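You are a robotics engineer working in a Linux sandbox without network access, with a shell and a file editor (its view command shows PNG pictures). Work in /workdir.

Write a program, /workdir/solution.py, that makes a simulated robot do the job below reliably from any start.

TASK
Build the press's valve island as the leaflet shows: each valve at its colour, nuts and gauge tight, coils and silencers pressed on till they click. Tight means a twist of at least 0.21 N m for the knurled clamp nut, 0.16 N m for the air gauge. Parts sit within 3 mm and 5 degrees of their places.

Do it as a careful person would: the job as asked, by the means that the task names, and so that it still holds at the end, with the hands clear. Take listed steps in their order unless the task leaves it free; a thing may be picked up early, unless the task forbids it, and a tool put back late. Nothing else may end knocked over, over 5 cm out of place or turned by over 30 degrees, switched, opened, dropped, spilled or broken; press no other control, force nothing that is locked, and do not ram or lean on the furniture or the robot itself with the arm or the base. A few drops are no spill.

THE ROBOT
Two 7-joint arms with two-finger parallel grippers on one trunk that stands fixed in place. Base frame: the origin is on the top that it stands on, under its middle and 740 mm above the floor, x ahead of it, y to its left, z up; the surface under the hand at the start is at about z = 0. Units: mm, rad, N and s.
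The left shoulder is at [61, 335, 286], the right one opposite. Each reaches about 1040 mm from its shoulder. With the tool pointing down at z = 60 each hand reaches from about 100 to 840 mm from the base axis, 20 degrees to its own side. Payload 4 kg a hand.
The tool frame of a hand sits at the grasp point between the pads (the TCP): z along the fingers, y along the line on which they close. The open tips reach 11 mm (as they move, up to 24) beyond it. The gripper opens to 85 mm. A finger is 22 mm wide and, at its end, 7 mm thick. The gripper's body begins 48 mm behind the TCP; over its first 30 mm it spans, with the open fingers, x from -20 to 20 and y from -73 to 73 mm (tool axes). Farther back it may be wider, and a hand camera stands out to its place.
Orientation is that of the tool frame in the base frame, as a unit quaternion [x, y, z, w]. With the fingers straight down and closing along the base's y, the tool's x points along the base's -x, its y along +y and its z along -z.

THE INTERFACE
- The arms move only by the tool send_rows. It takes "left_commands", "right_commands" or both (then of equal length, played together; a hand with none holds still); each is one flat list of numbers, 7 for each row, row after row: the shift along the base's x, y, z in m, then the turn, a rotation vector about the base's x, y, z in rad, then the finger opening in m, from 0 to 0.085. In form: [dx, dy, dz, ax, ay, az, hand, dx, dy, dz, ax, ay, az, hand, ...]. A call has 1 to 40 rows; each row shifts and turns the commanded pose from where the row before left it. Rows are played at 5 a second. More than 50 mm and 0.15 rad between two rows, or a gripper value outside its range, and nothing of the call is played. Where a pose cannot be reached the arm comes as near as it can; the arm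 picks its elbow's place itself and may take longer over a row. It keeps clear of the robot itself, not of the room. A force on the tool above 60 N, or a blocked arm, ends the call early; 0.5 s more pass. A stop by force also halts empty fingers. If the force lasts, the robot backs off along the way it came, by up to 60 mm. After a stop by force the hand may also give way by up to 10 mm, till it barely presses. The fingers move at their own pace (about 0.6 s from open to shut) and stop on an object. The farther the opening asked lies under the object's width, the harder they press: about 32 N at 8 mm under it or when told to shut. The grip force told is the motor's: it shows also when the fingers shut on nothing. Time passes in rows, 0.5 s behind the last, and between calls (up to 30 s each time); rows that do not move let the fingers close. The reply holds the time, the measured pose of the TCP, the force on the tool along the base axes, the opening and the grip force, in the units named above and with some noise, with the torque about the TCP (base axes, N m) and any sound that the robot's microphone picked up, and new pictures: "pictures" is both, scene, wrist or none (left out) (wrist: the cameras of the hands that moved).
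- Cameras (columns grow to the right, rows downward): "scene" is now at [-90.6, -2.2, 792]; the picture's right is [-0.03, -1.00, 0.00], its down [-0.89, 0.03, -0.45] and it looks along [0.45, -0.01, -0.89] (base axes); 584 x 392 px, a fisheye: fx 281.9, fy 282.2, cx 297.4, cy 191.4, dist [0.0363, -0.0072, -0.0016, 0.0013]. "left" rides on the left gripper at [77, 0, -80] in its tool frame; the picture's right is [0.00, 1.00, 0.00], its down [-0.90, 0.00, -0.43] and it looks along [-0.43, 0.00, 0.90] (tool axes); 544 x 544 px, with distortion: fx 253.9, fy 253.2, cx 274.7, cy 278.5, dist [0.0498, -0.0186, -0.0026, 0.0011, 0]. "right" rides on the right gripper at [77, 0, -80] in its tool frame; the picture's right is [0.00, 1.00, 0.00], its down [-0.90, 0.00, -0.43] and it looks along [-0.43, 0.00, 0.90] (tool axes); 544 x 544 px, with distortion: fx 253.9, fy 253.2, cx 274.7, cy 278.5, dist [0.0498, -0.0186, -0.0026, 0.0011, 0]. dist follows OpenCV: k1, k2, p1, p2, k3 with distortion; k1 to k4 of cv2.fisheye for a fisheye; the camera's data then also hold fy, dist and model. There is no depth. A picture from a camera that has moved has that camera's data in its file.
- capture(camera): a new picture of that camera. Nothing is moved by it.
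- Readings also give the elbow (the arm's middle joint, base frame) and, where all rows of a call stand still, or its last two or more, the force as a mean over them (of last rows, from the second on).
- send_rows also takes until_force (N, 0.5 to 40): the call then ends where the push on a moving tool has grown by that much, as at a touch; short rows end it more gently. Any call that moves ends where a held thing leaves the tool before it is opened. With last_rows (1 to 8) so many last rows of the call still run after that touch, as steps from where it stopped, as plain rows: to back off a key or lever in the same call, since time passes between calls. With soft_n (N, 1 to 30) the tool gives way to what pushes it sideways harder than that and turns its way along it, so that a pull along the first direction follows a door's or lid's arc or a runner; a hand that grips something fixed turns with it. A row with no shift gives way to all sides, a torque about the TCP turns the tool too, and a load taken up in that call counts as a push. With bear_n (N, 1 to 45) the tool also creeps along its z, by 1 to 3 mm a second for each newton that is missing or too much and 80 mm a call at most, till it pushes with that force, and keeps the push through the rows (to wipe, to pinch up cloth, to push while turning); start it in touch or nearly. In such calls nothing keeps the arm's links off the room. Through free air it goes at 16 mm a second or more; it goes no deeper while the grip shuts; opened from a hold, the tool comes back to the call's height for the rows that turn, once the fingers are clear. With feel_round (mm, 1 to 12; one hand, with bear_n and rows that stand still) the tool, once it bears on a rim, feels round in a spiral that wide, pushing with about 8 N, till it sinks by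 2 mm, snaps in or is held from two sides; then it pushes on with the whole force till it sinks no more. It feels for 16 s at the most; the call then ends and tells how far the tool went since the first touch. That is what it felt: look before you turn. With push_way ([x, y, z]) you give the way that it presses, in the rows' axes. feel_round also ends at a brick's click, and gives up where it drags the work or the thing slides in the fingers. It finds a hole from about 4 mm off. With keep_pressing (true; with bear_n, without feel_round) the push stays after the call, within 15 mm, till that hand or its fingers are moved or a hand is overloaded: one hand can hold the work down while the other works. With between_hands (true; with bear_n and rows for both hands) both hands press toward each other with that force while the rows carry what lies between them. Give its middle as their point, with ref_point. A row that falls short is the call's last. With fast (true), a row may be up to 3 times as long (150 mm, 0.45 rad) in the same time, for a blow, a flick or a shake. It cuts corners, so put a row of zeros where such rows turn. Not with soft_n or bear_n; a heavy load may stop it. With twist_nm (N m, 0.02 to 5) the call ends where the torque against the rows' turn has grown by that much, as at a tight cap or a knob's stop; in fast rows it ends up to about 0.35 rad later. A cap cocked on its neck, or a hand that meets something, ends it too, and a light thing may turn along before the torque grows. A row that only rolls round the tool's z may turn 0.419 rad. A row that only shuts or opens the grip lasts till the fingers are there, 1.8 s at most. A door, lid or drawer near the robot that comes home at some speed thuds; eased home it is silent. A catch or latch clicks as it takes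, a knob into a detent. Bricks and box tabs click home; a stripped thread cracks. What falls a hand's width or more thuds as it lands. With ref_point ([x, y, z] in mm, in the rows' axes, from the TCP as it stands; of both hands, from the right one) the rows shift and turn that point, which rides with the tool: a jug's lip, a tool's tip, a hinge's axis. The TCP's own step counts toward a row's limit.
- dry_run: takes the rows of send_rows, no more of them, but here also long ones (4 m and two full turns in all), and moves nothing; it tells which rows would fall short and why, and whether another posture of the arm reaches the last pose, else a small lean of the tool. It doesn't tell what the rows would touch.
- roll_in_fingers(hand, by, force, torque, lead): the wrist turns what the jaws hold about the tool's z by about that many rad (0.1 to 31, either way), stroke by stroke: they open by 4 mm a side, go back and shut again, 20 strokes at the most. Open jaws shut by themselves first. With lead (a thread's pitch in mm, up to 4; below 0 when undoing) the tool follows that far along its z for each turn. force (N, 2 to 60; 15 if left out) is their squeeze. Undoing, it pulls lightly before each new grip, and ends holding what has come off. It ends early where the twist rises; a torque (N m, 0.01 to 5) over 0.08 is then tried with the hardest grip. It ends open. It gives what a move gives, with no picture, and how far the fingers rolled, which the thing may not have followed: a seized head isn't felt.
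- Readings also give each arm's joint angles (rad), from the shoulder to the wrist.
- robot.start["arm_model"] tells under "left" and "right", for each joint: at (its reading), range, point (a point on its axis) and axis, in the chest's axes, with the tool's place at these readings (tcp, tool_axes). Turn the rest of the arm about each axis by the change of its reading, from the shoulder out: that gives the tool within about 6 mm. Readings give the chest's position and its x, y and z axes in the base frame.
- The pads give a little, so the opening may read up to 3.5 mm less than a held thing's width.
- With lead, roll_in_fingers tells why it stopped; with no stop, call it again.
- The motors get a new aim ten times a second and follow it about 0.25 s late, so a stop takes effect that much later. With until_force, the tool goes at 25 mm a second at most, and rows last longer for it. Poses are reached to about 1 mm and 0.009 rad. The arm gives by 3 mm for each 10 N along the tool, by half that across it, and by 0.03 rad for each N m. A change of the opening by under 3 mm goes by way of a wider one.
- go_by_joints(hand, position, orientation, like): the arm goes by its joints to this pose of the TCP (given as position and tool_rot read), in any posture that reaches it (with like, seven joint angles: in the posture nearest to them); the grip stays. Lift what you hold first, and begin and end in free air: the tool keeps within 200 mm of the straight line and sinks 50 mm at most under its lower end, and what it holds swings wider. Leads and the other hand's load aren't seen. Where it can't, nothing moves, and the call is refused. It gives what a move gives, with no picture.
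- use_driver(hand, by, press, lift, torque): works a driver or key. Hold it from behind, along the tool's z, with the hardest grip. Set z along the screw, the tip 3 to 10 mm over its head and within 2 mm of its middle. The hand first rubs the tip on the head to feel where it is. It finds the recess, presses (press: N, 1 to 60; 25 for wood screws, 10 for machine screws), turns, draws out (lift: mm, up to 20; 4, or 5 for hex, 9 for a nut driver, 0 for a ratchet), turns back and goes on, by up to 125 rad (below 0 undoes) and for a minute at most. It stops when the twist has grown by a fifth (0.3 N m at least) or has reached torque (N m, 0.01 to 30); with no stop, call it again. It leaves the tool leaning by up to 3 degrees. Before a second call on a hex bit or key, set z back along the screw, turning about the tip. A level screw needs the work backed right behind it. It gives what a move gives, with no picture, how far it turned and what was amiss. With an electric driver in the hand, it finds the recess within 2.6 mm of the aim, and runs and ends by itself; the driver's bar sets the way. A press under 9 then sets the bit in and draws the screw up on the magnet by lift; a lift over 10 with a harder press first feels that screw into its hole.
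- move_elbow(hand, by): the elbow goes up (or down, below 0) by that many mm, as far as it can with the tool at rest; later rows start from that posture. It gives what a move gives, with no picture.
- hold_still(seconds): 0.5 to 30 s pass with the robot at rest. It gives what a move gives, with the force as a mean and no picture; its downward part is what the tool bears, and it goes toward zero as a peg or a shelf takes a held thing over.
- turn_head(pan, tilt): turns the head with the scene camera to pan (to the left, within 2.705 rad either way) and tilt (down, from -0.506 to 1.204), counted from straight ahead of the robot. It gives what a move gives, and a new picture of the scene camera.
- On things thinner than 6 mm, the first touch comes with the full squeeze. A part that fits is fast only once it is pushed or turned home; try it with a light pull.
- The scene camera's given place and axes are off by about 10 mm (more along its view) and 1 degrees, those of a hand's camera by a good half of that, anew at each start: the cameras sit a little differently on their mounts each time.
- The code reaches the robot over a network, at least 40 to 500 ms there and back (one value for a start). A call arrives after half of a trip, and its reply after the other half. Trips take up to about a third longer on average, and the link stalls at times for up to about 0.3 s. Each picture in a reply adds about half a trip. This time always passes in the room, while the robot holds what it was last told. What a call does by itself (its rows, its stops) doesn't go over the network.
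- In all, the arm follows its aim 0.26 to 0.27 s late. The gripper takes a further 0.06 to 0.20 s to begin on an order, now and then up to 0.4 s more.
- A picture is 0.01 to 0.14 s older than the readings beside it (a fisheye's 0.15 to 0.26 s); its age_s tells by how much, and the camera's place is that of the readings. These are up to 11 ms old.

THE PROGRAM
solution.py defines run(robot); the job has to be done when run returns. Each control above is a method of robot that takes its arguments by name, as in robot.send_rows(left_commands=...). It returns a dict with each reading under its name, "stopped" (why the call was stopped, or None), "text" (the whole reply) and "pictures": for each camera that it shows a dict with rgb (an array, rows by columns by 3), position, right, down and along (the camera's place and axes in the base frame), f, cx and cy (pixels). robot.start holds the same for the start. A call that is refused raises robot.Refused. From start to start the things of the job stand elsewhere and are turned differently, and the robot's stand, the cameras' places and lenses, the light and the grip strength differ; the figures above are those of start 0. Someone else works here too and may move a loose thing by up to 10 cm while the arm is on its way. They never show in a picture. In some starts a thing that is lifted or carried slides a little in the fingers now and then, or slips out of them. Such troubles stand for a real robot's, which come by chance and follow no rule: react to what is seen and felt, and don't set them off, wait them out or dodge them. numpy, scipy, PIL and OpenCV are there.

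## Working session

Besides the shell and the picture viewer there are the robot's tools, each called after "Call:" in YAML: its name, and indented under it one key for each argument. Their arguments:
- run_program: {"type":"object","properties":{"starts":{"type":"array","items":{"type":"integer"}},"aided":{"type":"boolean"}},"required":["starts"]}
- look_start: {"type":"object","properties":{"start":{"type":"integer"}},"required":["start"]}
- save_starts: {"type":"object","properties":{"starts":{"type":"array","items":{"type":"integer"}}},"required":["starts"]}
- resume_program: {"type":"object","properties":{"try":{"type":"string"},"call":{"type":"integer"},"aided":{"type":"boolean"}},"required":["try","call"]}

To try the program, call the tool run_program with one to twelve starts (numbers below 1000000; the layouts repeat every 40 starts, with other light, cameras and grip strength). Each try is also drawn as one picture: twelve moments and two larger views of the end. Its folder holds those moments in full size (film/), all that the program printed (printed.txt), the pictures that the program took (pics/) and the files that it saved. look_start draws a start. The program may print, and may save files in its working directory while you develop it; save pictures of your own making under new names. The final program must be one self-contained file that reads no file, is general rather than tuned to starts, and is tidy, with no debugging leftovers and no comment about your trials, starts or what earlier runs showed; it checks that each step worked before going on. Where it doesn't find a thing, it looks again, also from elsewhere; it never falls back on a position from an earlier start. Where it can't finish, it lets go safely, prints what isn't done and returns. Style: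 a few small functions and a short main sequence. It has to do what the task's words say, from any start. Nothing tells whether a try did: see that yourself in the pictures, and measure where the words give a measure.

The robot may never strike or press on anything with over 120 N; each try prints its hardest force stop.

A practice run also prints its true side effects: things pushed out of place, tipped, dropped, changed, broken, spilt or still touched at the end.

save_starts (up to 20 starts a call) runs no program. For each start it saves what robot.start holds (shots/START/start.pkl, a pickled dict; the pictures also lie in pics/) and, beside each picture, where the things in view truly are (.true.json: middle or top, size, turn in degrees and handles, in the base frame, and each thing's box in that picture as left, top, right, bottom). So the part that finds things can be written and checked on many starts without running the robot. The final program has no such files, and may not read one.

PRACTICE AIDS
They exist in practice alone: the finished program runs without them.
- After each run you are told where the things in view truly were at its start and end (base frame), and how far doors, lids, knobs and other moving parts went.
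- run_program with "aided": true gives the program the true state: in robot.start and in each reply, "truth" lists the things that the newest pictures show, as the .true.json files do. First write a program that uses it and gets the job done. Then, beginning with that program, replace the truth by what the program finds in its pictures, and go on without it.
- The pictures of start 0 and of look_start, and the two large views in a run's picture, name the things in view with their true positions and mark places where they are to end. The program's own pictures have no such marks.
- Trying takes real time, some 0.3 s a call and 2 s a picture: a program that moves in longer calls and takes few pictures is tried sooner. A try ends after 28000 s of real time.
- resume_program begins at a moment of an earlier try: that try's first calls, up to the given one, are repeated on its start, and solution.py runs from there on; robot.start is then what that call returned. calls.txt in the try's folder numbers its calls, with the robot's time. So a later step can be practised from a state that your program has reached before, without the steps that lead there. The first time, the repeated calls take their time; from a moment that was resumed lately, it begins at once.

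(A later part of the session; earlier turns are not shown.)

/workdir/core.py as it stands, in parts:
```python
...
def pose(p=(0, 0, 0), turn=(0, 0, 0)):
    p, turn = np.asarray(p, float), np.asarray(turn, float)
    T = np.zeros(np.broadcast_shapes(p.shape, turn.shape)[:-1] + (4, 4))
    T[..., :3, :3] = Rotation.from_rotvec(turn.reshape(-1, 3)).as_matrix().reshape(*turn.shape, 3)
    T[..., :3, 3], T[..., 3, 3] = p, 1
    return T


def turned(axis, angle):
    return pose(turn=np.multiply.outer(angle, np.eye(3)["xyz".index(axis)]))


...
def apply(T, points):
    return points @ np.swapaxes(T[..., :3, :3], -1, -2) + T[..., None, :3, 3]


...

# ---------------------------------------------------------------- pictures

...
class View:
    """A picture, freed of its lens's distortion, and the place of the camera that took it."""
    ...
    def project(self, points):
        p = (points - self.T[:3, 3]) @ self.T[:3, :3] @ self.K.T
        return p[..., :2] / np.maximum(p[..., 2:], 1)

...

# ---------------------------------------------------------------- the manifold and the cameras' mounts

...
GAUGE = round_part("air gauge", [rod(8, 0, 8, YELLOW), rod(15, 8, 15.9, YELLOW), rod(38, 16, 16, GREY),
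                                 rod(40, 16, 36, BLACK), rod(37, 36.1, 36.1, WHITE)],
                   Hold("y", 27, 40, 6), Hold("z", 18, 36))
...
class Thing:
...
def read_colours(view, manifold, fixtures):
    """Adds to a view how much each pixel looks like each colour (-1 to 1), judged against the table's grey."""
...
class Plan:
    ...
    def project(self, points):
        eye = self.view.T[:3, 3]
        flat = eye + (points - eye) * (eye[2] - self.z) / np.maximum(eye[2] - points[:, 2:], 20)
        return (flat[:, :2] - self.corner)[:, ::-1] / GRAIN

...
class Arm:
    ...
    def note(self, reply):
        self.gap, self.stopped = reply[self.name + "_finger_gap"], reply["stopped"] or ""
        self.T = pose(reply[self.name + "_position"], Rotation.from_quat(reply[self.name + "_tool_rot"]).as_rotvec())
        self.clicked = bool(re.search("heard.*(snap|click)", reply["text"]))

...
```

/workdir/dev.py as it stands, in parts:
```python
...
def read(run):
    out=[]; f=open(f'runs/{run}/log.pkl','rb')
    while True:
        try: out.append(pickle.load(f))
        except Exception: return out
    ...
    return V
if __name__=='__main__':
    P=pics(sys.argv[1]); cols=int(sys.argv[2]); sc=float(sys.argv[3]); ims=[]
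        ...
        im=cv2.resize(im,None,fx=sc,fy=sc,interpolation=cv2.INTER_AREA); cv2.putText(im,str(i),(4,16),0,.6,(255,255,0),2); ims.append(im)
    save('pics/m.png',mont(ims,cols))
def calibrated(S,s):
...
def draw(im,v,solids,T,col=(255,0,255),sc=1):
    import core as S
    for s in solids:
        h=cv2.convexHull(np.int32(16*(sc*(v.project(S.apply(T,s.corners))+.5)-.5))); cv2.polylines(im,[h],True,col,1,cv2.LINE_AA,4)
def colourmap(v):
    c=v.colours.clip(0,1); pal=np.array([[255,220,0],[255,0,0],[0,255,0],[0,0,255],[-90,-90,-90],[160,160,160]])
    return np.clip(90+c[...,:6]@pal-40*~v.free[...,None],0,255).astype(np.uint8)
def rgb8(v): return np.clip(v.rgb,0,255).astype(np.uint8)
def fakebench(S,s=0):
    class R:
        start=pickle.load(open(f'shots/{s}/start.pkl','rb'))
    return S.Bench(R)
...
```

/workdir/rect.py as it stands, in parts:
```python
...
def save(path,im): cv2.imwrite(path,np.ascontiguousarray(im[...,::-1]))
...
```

```bash
cd /workdir && sed -n '/^FIT 0/,$p' runs/014_start11/log.txt | cut -c1-230 | head -110
```

```text
FIT 0 air gauge call 50 t 188
 plan air gauge (323.6 -324.4 20.0 y180 t90) q0.70 left w 40 (290.6 -318.8 40.8 y8 t-33)
   #51 196s r travel.swing n0  (177.4 -650.1 339.8 y19 t-0) F[0, 0, 0] g84.9 q[-1.2, 0.1, 0.1, 1.7, -0.0, 1.4, 1.6] 
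   #52 198s l open.set_fingers n3  (175.9 650.0 340.0 y-20 t-0) F[-1, 0, 0] g50.4 
   #53 202s l travel.swing n0  (472.8 541.9 292.7 y-8 t-13) F[-1, -1, 1] g50.4 q[-0.3, 0.3, 0.0, 1.5, 0.2, 1.2, 0.4] 
   #54 206s l travel.swing n0  (607.5 127.3 233.4 y-3 t-24) F[0, 0, -2] g50.4 q[0.6, 0.6, 0.0, 1.4, 0.4, 1.0, -0.7] 
   #55 211s l travel.swing n0  (290.2 -319.0 158.3 y8 t-33) F[0, 0, 0] g50.4 q[1.5, 0.8, 0.0, 1.3, 0.6, 0.8, -1.9] 
   #56 212s l look.look n2  (290.4 -318.8 158.2 y8 t-33) F[0, -1, 0] g50.4  PIC
 seen silencer 356,-268 t0 q0.73; nut 483,-135 t0 q0.95; nut 471,-310 t0 q1.00; gauge 304,-323 t89 q0.98; silencer 364,-171 t0 q0.87
 plan air gauge (322.4 -324.1 20.0 y180 t90) q0.98 left w 40 (289.3 -318.3 40.8 y8 t-33)
   #57 216s l settle.shift n1  (289.5 -318.3 158.0 y8 t-33) F[0, -1, 1] g50.4 
   #58 221s l settle.shift n24 until=5 (289.5 -318.4 39.7 y8 t-33) F[0, 0, -1] g50.4 
   #59 222s l look.look n2  (289.6 -318.5 39.8 y8 t-33) F[1, 0, 1] g50.4  PIC
 exam pick (323.2 -323.9 20.0 y-179 t90) q0.84 moved [0.8, -0.3, 0.0]
   #60 223s l settle.shift n1 until=5 (290.6 -319.1 40.3 y9 t-33) F[0, 1, 0] g50.4 
   #61 225s l pick.set_fingers n3  (290.7 -319.2 40.4 y9 t-33) F[0, -1, 1] g40.3 
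   #62 226s l settle.shift n5  (291.6 -317.7 166.2 y9 t-33) F[-1, 0, -1] g40.3 
   #63 234s l travel.swing n0  (294.8 198.8 167.3 y-15 t-60) F[-1, 0, -1] g40.3 q[0.4, 0.9, -0.0, 1.5, -0.1, 1.8, -0.1] 
   #64 235s l look.look n2  (295.1 198.8 167.2 y-15 t-60) F[0, 0, 0] g40.3  PIC
 held (270.0 206.0 134.8 y150 t0) q0.93 in hand [-0.6, -0.2, 29.8]
   #65 237s l settle.shift n1  (299.5 197.9 166.5 y-16 t-60) F[0, -1, -1] g40.3 
   #66 238s l look.look n2  (299.3 198.0 166.8 y-16 t-60) F[0, 0, 0] g40.3  PIC
 held (274.1 204.9 134.6 y150 t0) q0.92 in hand [-0.7, -0.2, 29.7]
   #67 244s l settle.shift n18 until=5 (299.6 198.4 81.1 y-15 t-60) F[0, 0, -1] g40.3 
   #68 245s l settle.shift n1 until=5 (299.6 198.4 81.4 y-15 t-60) F[0, 0, -1] g40.3 
   #69 246s l push_home.shift n11 until=4 (299.4 198.2 76.9 y-15 t-60) F[0, 1, 0] g40.3 the commanded pose now lies on the row's line, as far along as the tool got
   #70 258s l insert.push_home n3 bear_=8 feel_=3 (295.8 199.7 71.7 y-14 t-61) F[0, 0, -1] g40.3 gain, or is held from two sides; the commanded pose is now the measured one['the left tool went since the first touch: [-4.0, 1.7, -5
   #71 258s l look.look n2  (295.8 199.7 71.7 y-14 t-61) F[0, -1, 1] g40.3  PIC
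 held (267.8 206.9 41.3 y151 t4) q0.88 in hand [-2.8, 0.0, 30.2]
   #72 261s l settle.shift n4  (297.2 197.2 170.3 y-14 t-61) F[0, 0, 0] g40.3 
   #73 262s l settle.shift n1  (299.8 197.7 158.7 y-16 t-57) F[0, 0, -1] g40.3 
   #74 263s l look.look n2  (299.9 197.9 158.9 y-16 t-57) F[0, 0, -1] g40.3  PIC
 held (274.9 204.8 124.9 y150 t0) q0.91 in hand [-1.0, -0.0, 30.6]
   #75 265s l settle.shift n1  (299.6 199.2 161.2 y-15 t-57) F[0, 1, 0] g40.3 
   #76 269s l settle.shift n16 until=5 (299.2 199.8 81.0 y-15 t-57) F[0, 0, -1] g40.3 
   #77 270s l settle.shift n1 until=5 (300.5 196.9 83.1 y-15 t-57) F[0, -1, 0] g40.3 
   #78 271s l settle.shift n1 until=5 (299.3 198.3 83.0 y-16 t-57) F[0, 0, -1] g40.3 
   #79 273s l push_home.shift n11 until=4 (299.6 198.9 78.0 y-16 t-57) F[0, -1, 1] g40.3 the commanded pose now lies on the row's line, as far along as the tool got
   #80 284s l insert.push_home n3 bear_=8 feel_=3 (295.5 199.7 72.6 y-15 t-58) F[-1, 0, 0] g40.3 gain, or is held from two sides; the commanded pose is now the measured one['the left tool went since the first touch: [-4.1, 0.4, -5
   #81 285s l look.look n2  (295.5 199.7 72.6 y-15 t-58) F[0, 0, 0] g40.3  PIC
 held (269.3 206.8 39.7 y150 t2) q0.93 in hand [-1.2, -0.1, 30.4]
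   #82 287s l settle.shift n4  (296.2 197.7 164.9 y-15 t-58) F[-1, 0, -1] g39.5 
   #83 288s l settle.shift n1  (300.2 198.1 159.8 y-15 t-56) F[-1, -1, -1] g39.5 
   #84 289s l look.look n2  (300.2 198.0 159.9 y-15 t-56) F[1, 0, -1] g39.5  PIC
 held (275.0 204.9 124.8 y150 t1) q0.95 in hand [-0.5, -0.1, 31.5]
   #85 291s l settle.shift n1  (300.3 197.8 160.9 y-16 t-57) F[1, 0, -1] g39.5 
   #86 295s l settle.shift n16 until=5 (298.3 200.8 82.0 y-16 t-57) F[0, 1, 0] g39.5 
   #87 296s l settle.shift n1 until=5 (301.2 197.6 85.0 y-15 t-57) F[0, 0, -1] g39.5 
   #88 297s l settle.shift n1 until=5 (301.0 197.8 83.7 y-16 t-57) F[1, 1, 0] g39.5 
   #89 299s l push_home.shift n11 until=4 (300.7 196.6 78.8 y-16 t-57) F[0, 0, 1] g39.5 the commanded pose now lies on the row's line, as far along as the tool got
   #90 306s l insert.push_home n3 bear_=8 feel_=3 (295.9 199.5 73.5 y-16 t-58) F[-1, 0, 2] g39.5 gain, or is held from two sides; the commanded pose is now the measured one['the left tool went since the first touch: [-4.7, 2.8, -5
   #91 307s l look.look n2  (295.9 199.5 73.5 y-15 t-58) F[0, 0, 1] g39.5  PIC
 held (269.4 206.7 39.7 y150 t1) q0.90 in hand [-1.0, -0.2, 31.4]
   #92 310s l settle.shift n3  (297.7 201.2 151.0 y-15 t-58) F[0, -1, 1] g28.0 ): the held thing left the tool; the commanded pose is now the measured one
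TROUBLE Slipped it slipped out of the fingers
   #93 312s l open.set_fingers n3  (297.5 201.3 150.7 y-16 t-58) F[0, 0, 0] g50.4 
   #94 312s l settle.shift n1  (298.5 201.3 163.4 y-15 t-58) F[1, 0, -1] g50.4 
   #95 314s l open.set_fingers n3  (298.4 201.3 163.1 y-15 t-58) F[0, 0, 0] g85.1 
   #96 317s l travel.swing n0  (262.4 191.4 260.0 y15 t-0) F[-1, 0, 0] g85.1 q[0.6, -0.1, -0.0, 2.1, -0.0, 1.1, -0.8] 
   #97 318s l look.look n2  (262.5 191.5 260.0 y15 t-0) F[0, 0, 0] g85.1  PIC
 seen bar 465,119 t0 q0.95; plate 264,409 t0 q0.99; plate 366,179 t0 q1.00; redV 288,340 t0 q0.96; plate 189,300 t0 q0.93
   #98 322s l travel.swing n0  (360.1 160.2 259.8 y15 t-0) F[0, -1, 1] g85.1 q[0.5, 0.1, 0.0, 1.9, -0.0, 1.1, -0.8] 
   #99 323s l look.look n2  (359.8 160.5 260.2 y15 t-0) F[1, 0, 0] g85.1  PIC
 seen bar 465,119 t0 q0.92; plate 426,357 t0 q0.99; yellowV 497,268 t0 q0.98; plate 265,409 t0 q0.99; plate 189,301 t0 q0.99; redV 289,340 t0 q0.95; plate 366,180 t0 q0.86; silencer 364,-172 t0 q0.79
   #100 328s l travel.swing n0  (129.0 196.3 259.9 y-45 t-0) F[0, 0, 1] g85.1 q[1.1, -0.4, 0.0, 2.3, 0.0, 1.2, -0.3] 
   #101 329s l look.look n2  (129.4 196.0 260.0 y-45 t-0) F[0, 0, 0] g85.1  PIC
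 seen plate 365,179 t0 q0.98; plate 264,409 t0 q1.00; redV 287,339 t0 q0.96; plate 190,300 t0 q1.00
   #102 336s l travel.swing n0  (275.3 217.9 271.8 y23 t-0) F[0, 0, -1] g85.1 q[0.5, -0.1, -0.0, 2.1, 0.0, 1.2, -0.9] 
   #103 338s l travel.swing n0  (394.9 373.5 259.9 y90 t-0) F[0, -1, 0] g85.1 q[-0.1, 0.1, 0.1, 1.9, -0.0, 1.1, -1.4] 
   #104 340s l look.look n2  (394.8 373.5 259.7 y90 t-0) F[0, 0, 0] g85.1  PIC
 seen bar 465,118 t0 q0.96; greenV 297,534 t0 q0.93; plate 189,300 t0 q1.00; plate 264,409 t0 q0.97; blueV 513,430 t0 q0.94; plate 425,357 t0 q0.90; plate 366,179 t0 q0.95; yellowV 496,270 t0 q0.97; redV 288,341 t0 q0.98
   #105 344s l travel.swing n0  (186.7 392.1 259.8 y150 t-0) F[0, 0, 0] g85.1 q[-0.5, -0.4, -0.0, 2.3, 0.0, 1.2, -2.2] 
   #106 345s l look.look n2  (186.9 392.2 259.8 y150 t-0) F[0, 0, 0] g85.1  PIC
 seen plate 264,410 t0 q1.00; plate 366,180 t0 q0.96; greenV 296,535 t0 q0.98; plate 189,301 t0 q0.99; plate 425,357 t0 q0.99; redV 294,337 t0 q0.78
   #107 349s l travel.swing n0  (403.5 248.8 309.2 y120 t-0) F[0, 0, 0] g85.1 q[0.2, 0.1, -0.0, 1.7, 0.0, 1.3, -2.3] 
   #108 352s l travel.swing n0  (394.0 -106.5 259.6 y90 t-0) F[0, 0, 0] g85.1 q[0.9, 0.6, 0.0, 1.2, -0.0, 1.4, -2.5] 
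   #109 353s l look.look n2  (394.3 -106.2 260.0 y90 t-0) F[0, 0, -1] g85.1  PIC
 seen silencer 353,-270 t0 q0.68; coil 128,-271 t0 q1.00; nut 471,-310 t0 q0.99; coil 273,-247 t0 q0.96; coil 279,-195 t0 q0.97; nut 483,-135 t0 q0.87; silencer 364,-170 t0 q0.68
   #110 357s l travel.swing n0  (135.9 -100.5 260.5 y60 t-0) F[0, -1, -1] g85.1 q[1.4, 0.3, -0.0, 1.6, 0.0, 1.2, -2.4] 
   #111 358s l look.look n2  (136.3 -100.7 260.3 y60 t-0) F[0, 0, 0] g85.1  PIC
 seen silencer 353,-270 t0 q0.71; coil 275,-247 t0 q0.98; coil 280,-195 t0 q0.98; silencer 364,-170 t0 q0.85; coil 129,-271 t0 q0.99
   #112 362s l travel.swing n0  (118.5 -4.8 340.8 y60 t-0) F[0, 0, 0] g85.1 q[1.4, 0.1, -0.0, 1.7, -0.0, 1.4, -2.4] 
   REFUSED go_by_joints it found no way there; nothing moved
TROUBLE Blocked the robot refused: it found no way there; nothing moved
   #113 366s l travel.swing n0  (606.9 138.5 259.6 y60 t-0) F[0, -1, 0] g85.1 q[0.3, 0.7, 0.0, 1.0, -0.0, 1.4, -1.4] 
   #114 367s l look.look n2  (606.9 138.3 259.9 y60 t-0) F[0, 0, 0] g85.1  PIC
 seen plate 426,357 t0 q0.99; bar 465,119 t0 q0.96; yellowV 499,269 t0 q0.99; plate 366,180 t0 q0.93
   #115 373s l travel.swing n0  (298.5 603.1 322.5 y150 t-0) F[0, 0, 1] g85.1 q[-0.8, 0.1, 0.0, 1.7, -0.0, 1.3, -1.7] 
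   #116 377s l travel.swing n0  (2.8 441.7 260.0 y-120 t-0) F[-1, 0, 0] g85.1 q[-2.0, -0.4, 0.0, 2.3, 0.0, 1.2, -2.2] 
   #117 378s l look.look n2  (2.8 442.0 260.0 y-120 t-0) F[0, 0, 0] g85.1  PIC
 seen nut 262,417 t0 q0.75
   #118 383s l travel.swing n0  (219.9 625.7 311.0 y135 t-0) F[0, 0, -1] g85.1 q[-1.1, 0.1, 0.0, 1.8, 0.0, 1.3, -1.3] 
   #119 386s l travel.swing n0  (594.0 391.0 260.0 y30 t-0) F[0, 1, 0] g85.1 q[-0.1, 0.6, -0.0, 1.2, 0.0, 1.4, -0.4] 
   #120 388s l look.look n2  (593.7 391.5 260.1 y30 t-0) F[1, 0, 0] g85.1  PIC
 seen yellowV 498,271 t0 q1.00; blueV 515,431 t0 q0.97; plate 425,358 t0 q0.91
   #121 393s l travel.swing n0  (431.5 15.7 246.2 y-53 t-11) F[-1, 1, 0] g85.1 q[0.6, 0.6, -0.0, 1.3, -0.1, 1.4, 0.3] 
   #122 396s l travel.swing n0  (76.4 -110.6 242.8 y-135 t-21) F[0, 0, 0] g85.1 q[1.4, 0.6, -0.0, 1.3, -0.2, 1.5, 1.0] 
   #123 397s l look.look n2  (76.5 -110.6 242.7 y-135 t-21) F[0, 1, 1] g85.1  PIC
 seen coil 280,-195 t0 q0.97
   #124 402s l travel.swing n0  (599.4 -44.4 260.2 y-45 t-0) F[0, 0, -1] g85.1 q[0.6, 1.0, 0.0, 0.5, -0.0, 1.7, 0.2] 
   #125 403s l look.look n2  (599.0 -44.9 260.1 y-45 t-0) F[0, 0, 0] g85.1  PIC
 seen bar 465,120 t0 q0.97; nut 470,-310 t0 q0.95; silencer 363,-170 t0 q0.59; silencer 494,-132 t0 q0.61
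   #126 407s l travel.swing n0  (538.8 -3.4 312.6 y-45 t-0) F[0, -1, 0] g85.1 q[0.6, 0.7, 0.0, 0.8, -0.0, 1.6, 0.2] 
   #127 409s l travel.swing n0  (579.4 355.1 290.8 y23 t-0) F[0, 1, 0] g85.1 q[-0.0, 0.5, 0.0, 1.2, -0.0, 1.4, -0.3] 
   #128 412s l travel.swing n0  (394.4 614.0 260.0 y90 t-0) F[0, 1, -1] g85.1 q[-0.7, 0.4, 0.0, 1.6, -0.0, 1.2, -0.8] 
   #129 412s l look.look n2  (395.0 613.7 259.6 y90 t-0) F[0, 0, 0] g85.1  PIC
 seen plate 425,357 t0 q1.00; blueV 513,431 t0 q0.96; greenV 296,536 t0 q0.86
   #130 417s l travel.swing n0  (180.5 624.6 259.7 y135 t-0) F[0, 0, 0] g85.1 q[-1.1, 0.1, 0.1, 1.9, -0.0, 1.1, -1.2] 
   #131 418s l look.look n2  (180.6 624.6 259.6 y135 t-0) F[0, 0, 0] g85.1  PIC
 seen greenV 295,536 t0 q0.97; nut 257,402 t89 q0.81; coil 276,365 t89 q0.55
```

```bash
cd /workdir && cat > rv.py <<'P'
"review pictures of a run: python3 rv.py RUN cols n n n ... (call numbers)"
import core as S, numpy as np, sys, cv2
from dev import *
from scipy.spatial.transform import Rotation
np.set_printoptions(suppress=True,linewidth=200,precision=1)
KINDS={k.name:k for k in S.PARTS+[S.RACK]}
def des(t): return t and S.Thing(KINDS[t[0]],*t[1:])
_logs={}
def entry(run,n):
    if run not in _logs: _logs[run]={l['n']:l for l in read(run) if l['call']!='fit'}
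    return _logs[run][n]
def at(run,n):
    "bench and view at picture call n"
    l=entry(run,n); d=l['state']; b=fakebench(S); r=l['r']
    b.manifold,b.leaflet,b.rack,b.arm=d['manifold'],d['leaflet'],des(d['rack']),b.arms[d['arm']]
    b.loose,b.fitted=[des(t) for t in d['loose']],[des(t) for t in d['fitted']]
    for a,x in zip(b.arms,d['arms']): a.mount,a.opening,a.width,a.held=*x[:3],des(x[3]); a.note(r)
    a=b.arm; v=S.read_colours(S.View(r['pictures'][a.name],a.T,a.gap,a.mount),b.manifold,b.fixtures); v.truth=r.get('truth') or []
    b.look=lambda: v
    return b,v
def shot(v,p=None,r=110,sc=2,things=(),label='',cmap=False):
    im=cv2.resize(colourmap(v) if cmap else rgb8(v),None,fx=sc,fy=sc,interpolation=cv2.INTER_CUBIC)
    for t,col in zip(things,[(255,0,255),(0,255,0),(0,255,255)]*9): draw(im,v,t.kind.solids,t.T,col,sc=sc)
    if p is not None:
        c=v.project(np.array([p],float))[0]; im=cv2.getRectSubPix(im,(int(2*r*sc),int(2*r*sc)),(float(c[0]*sc),float(c[1]*sc)))
    im=im.copy(); cv2.putText(im,label,(4,16),0,.55,(255,255,0),2); return im
if __name__=='__main__':
    run=sys.argv[1]; ims=[]
    for n in map(int,sys.argv[3:]):
        b,v=at(run,n); a=b.arm; near=sorted(v.truth,key=lambda t:np.linalg.norm(t['centre']-a.T[:3,3]))[:1]
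        print(n,[(t['name'],t['centre'],t['yaw'],t['tilt']) for t in near])
        ims.append(shot(v,S.apply(a.T,np.array([0,0,25.]))[0],things=[S.Thing(a.held.kind,a.T@a.held.T)] if a.held else [],label=str(n)))
    save('pics/m.png',mont(ims,int(sys.argv[2])))
P
python3 rv.py 014_start11 3 56 59 66 71 81 91; python3 - <<'P'
from dev import *
for run in ('014_start0','014_start3','014_start11','014_start8'):
  for l in read(run):
    for t in l['r'].get('truth') or []:
        if 'gauge' in t['name'] and l['r'].get('pictures') and 50<l['n']<100: print(run,l['n'],t['centre'],t['tilt'],t['yaw'])
P
```

```text
56 [('black coil', [276.0, -246.0, 16.0], -125.0, 0)]
59 [('black coil', [276.0, -246.0, 16.0], -125.0, 0)]
66 [('throttle plate', [367.0, 180.0, 6.0], -65.0, 0)]
71 [('throttle plate', [367.0, 180.0, 6.0], -65.0, 0)]
81 [('throttle plate', [367.0, 180.0, 6.0], -65.0, 0)]
91 [('throttle plate', [367.0, 180.0, 6.0], -65.0, 0)]
014_start0 60 [276.0, 54.0, 143.0] 0 -87.0
014_start0 68 [275.0, 55.0, 57.0] 0 -87.0
014_start0 73 [275.0, 55.0, 54.0] 0 -81.0
014_start0 80 [275.0, 55.0, 54.0] 0 -84.0
014_start0 89 [275.0, 55.0, 54.0] 0 -82.0
014_start0 96 [275.0, 55.0, 54.0] 0 -81.0
014_start8 68 [405.0, -140.0, 20.0] 90 -180.0
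014_start8 69 [405.0, -140.0, 20.0] 90 -180.0
014_start8 70 [405.0, -140.0, 20.0] 90 -180.0
014_start8 71 [405.0, -140.0, 20.0] 90 -180.0
014_start8 72 [405.0, -140.0, 20.0] 90 -180.0
014_start8 73 [405.0, -140.0, 20.0] 90 -180.0
014_start8 74 [405.0, -140.0, 20.0] 90 -180.0
014_start8 75 [405.0, -140.0, 20.0] 90 -180.0
014_start8 76 [405.0, -140.0, 20.0] 90 -180.0
014_start8 77 [405.0, -140.0, 20.0] 90 -180.0
014_start8 78 [405.0, -140.0, 20.0] 90 -180.0
014_start8 79 [405.0, -140.0, 20.0] 90 -180.0
014_start8 80 [405.0, -140.0, 20.0] 90 -180.0
014_start8 81 [405.0, -140.0, 20.0] 90 -180.0
014_start8 82 [405.0, -140.0, 20.0] 90 -180.0
014_start8 83 [405.0, -140.0, 20.0] 90 -180.0
014_start8 84 [405.0, -140.0, 20.0] 90 -180.0
014_start8 85 [405.0, -140.0, 20.0] 90 -180.0
014_start8 86 [405.0, -140.0, 20.0] 90 -180.0
014_start8 87 [405.0, -140.0, 20.0] 90 -180.0
014_start8 88 [405.0, -140.0, 20.0] 90 -180.0
014_start8 89 [405.0, -140.0, 20.0] 90 -180.0
014_start8 90 [405.0, -140.0, 20.0] 90 -180.0
014_start8 91 [405.0, -140.0, 20.0] 90 -180.0
014_start8 92 [405.0, -140.0, 20.0] 90 -180.0
014_start8 93 [405.0, -140.0, 20.0] 90 -180.0
014_start8 94 [405.0, -140.0, 20.0] 90 -180.0
014_start8 95 [405.0, -140.0, 20.0] 90 -180.0
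014_start8 96 [405.0, -140.0, 20.0] 90 -180.0
014_start8 97 [405.0, -140.0, 20.0] 90 -180.0
014_start8 98 [405.0, -140.0, 20.0] 90 -180.0
014_start8 99 [405.0, -140.0, 20.0] 90 -180.0
```

View /workdir/pics/m.png

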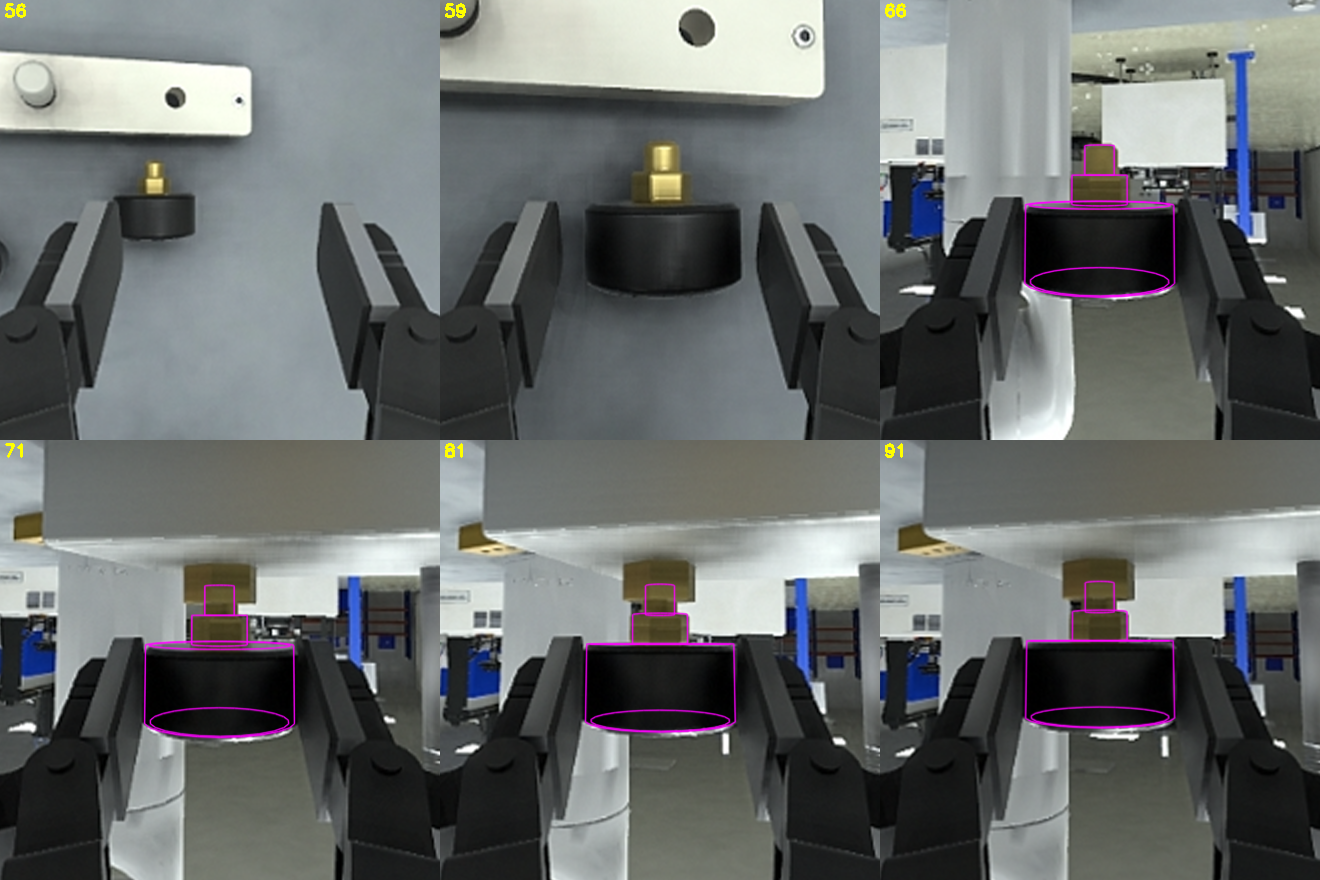

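```bash
cd /workdir && cat > t19.py <<'P'
from rv import *
ims=[]
for run,n,T in [('014_start0',73,S.pose((275,54.7,36))),('014_start0',89,S.pose((275,54.7,36))),('014_start0',54,S.pose((355,-485,10))),('014_start3',70,S.pose((275,154.7,36))),('014_start3',54,S.pose((453,-315.6,0))),('014_start11',59,S.pose((323.2,-323.9,20))@S.turned('y',-np.pi/2))]:
    b,v=at(run,n); p=S.apply(T,S.GAUGE.middle)[0]
    ims.append(shot(v,p,r=55,sc=4,things=[S.Thing(S.GAUGE,T)],label=str(n)))
save('pics/m.png',mont(ims,3))
print([t for t in at('014_start0',73)[1].truth if 'gauge' in t['name']])
P
python3 t19.py
```

```text
[{'name': 'air gauge', 'centre': [275.0, 55.0, 54.0], 'size': [40.0, 40.0, 36.0], 'yaw': -81.0, 'tilt': 0, 'foot_top_z': [36.0, 72.0]}]
```

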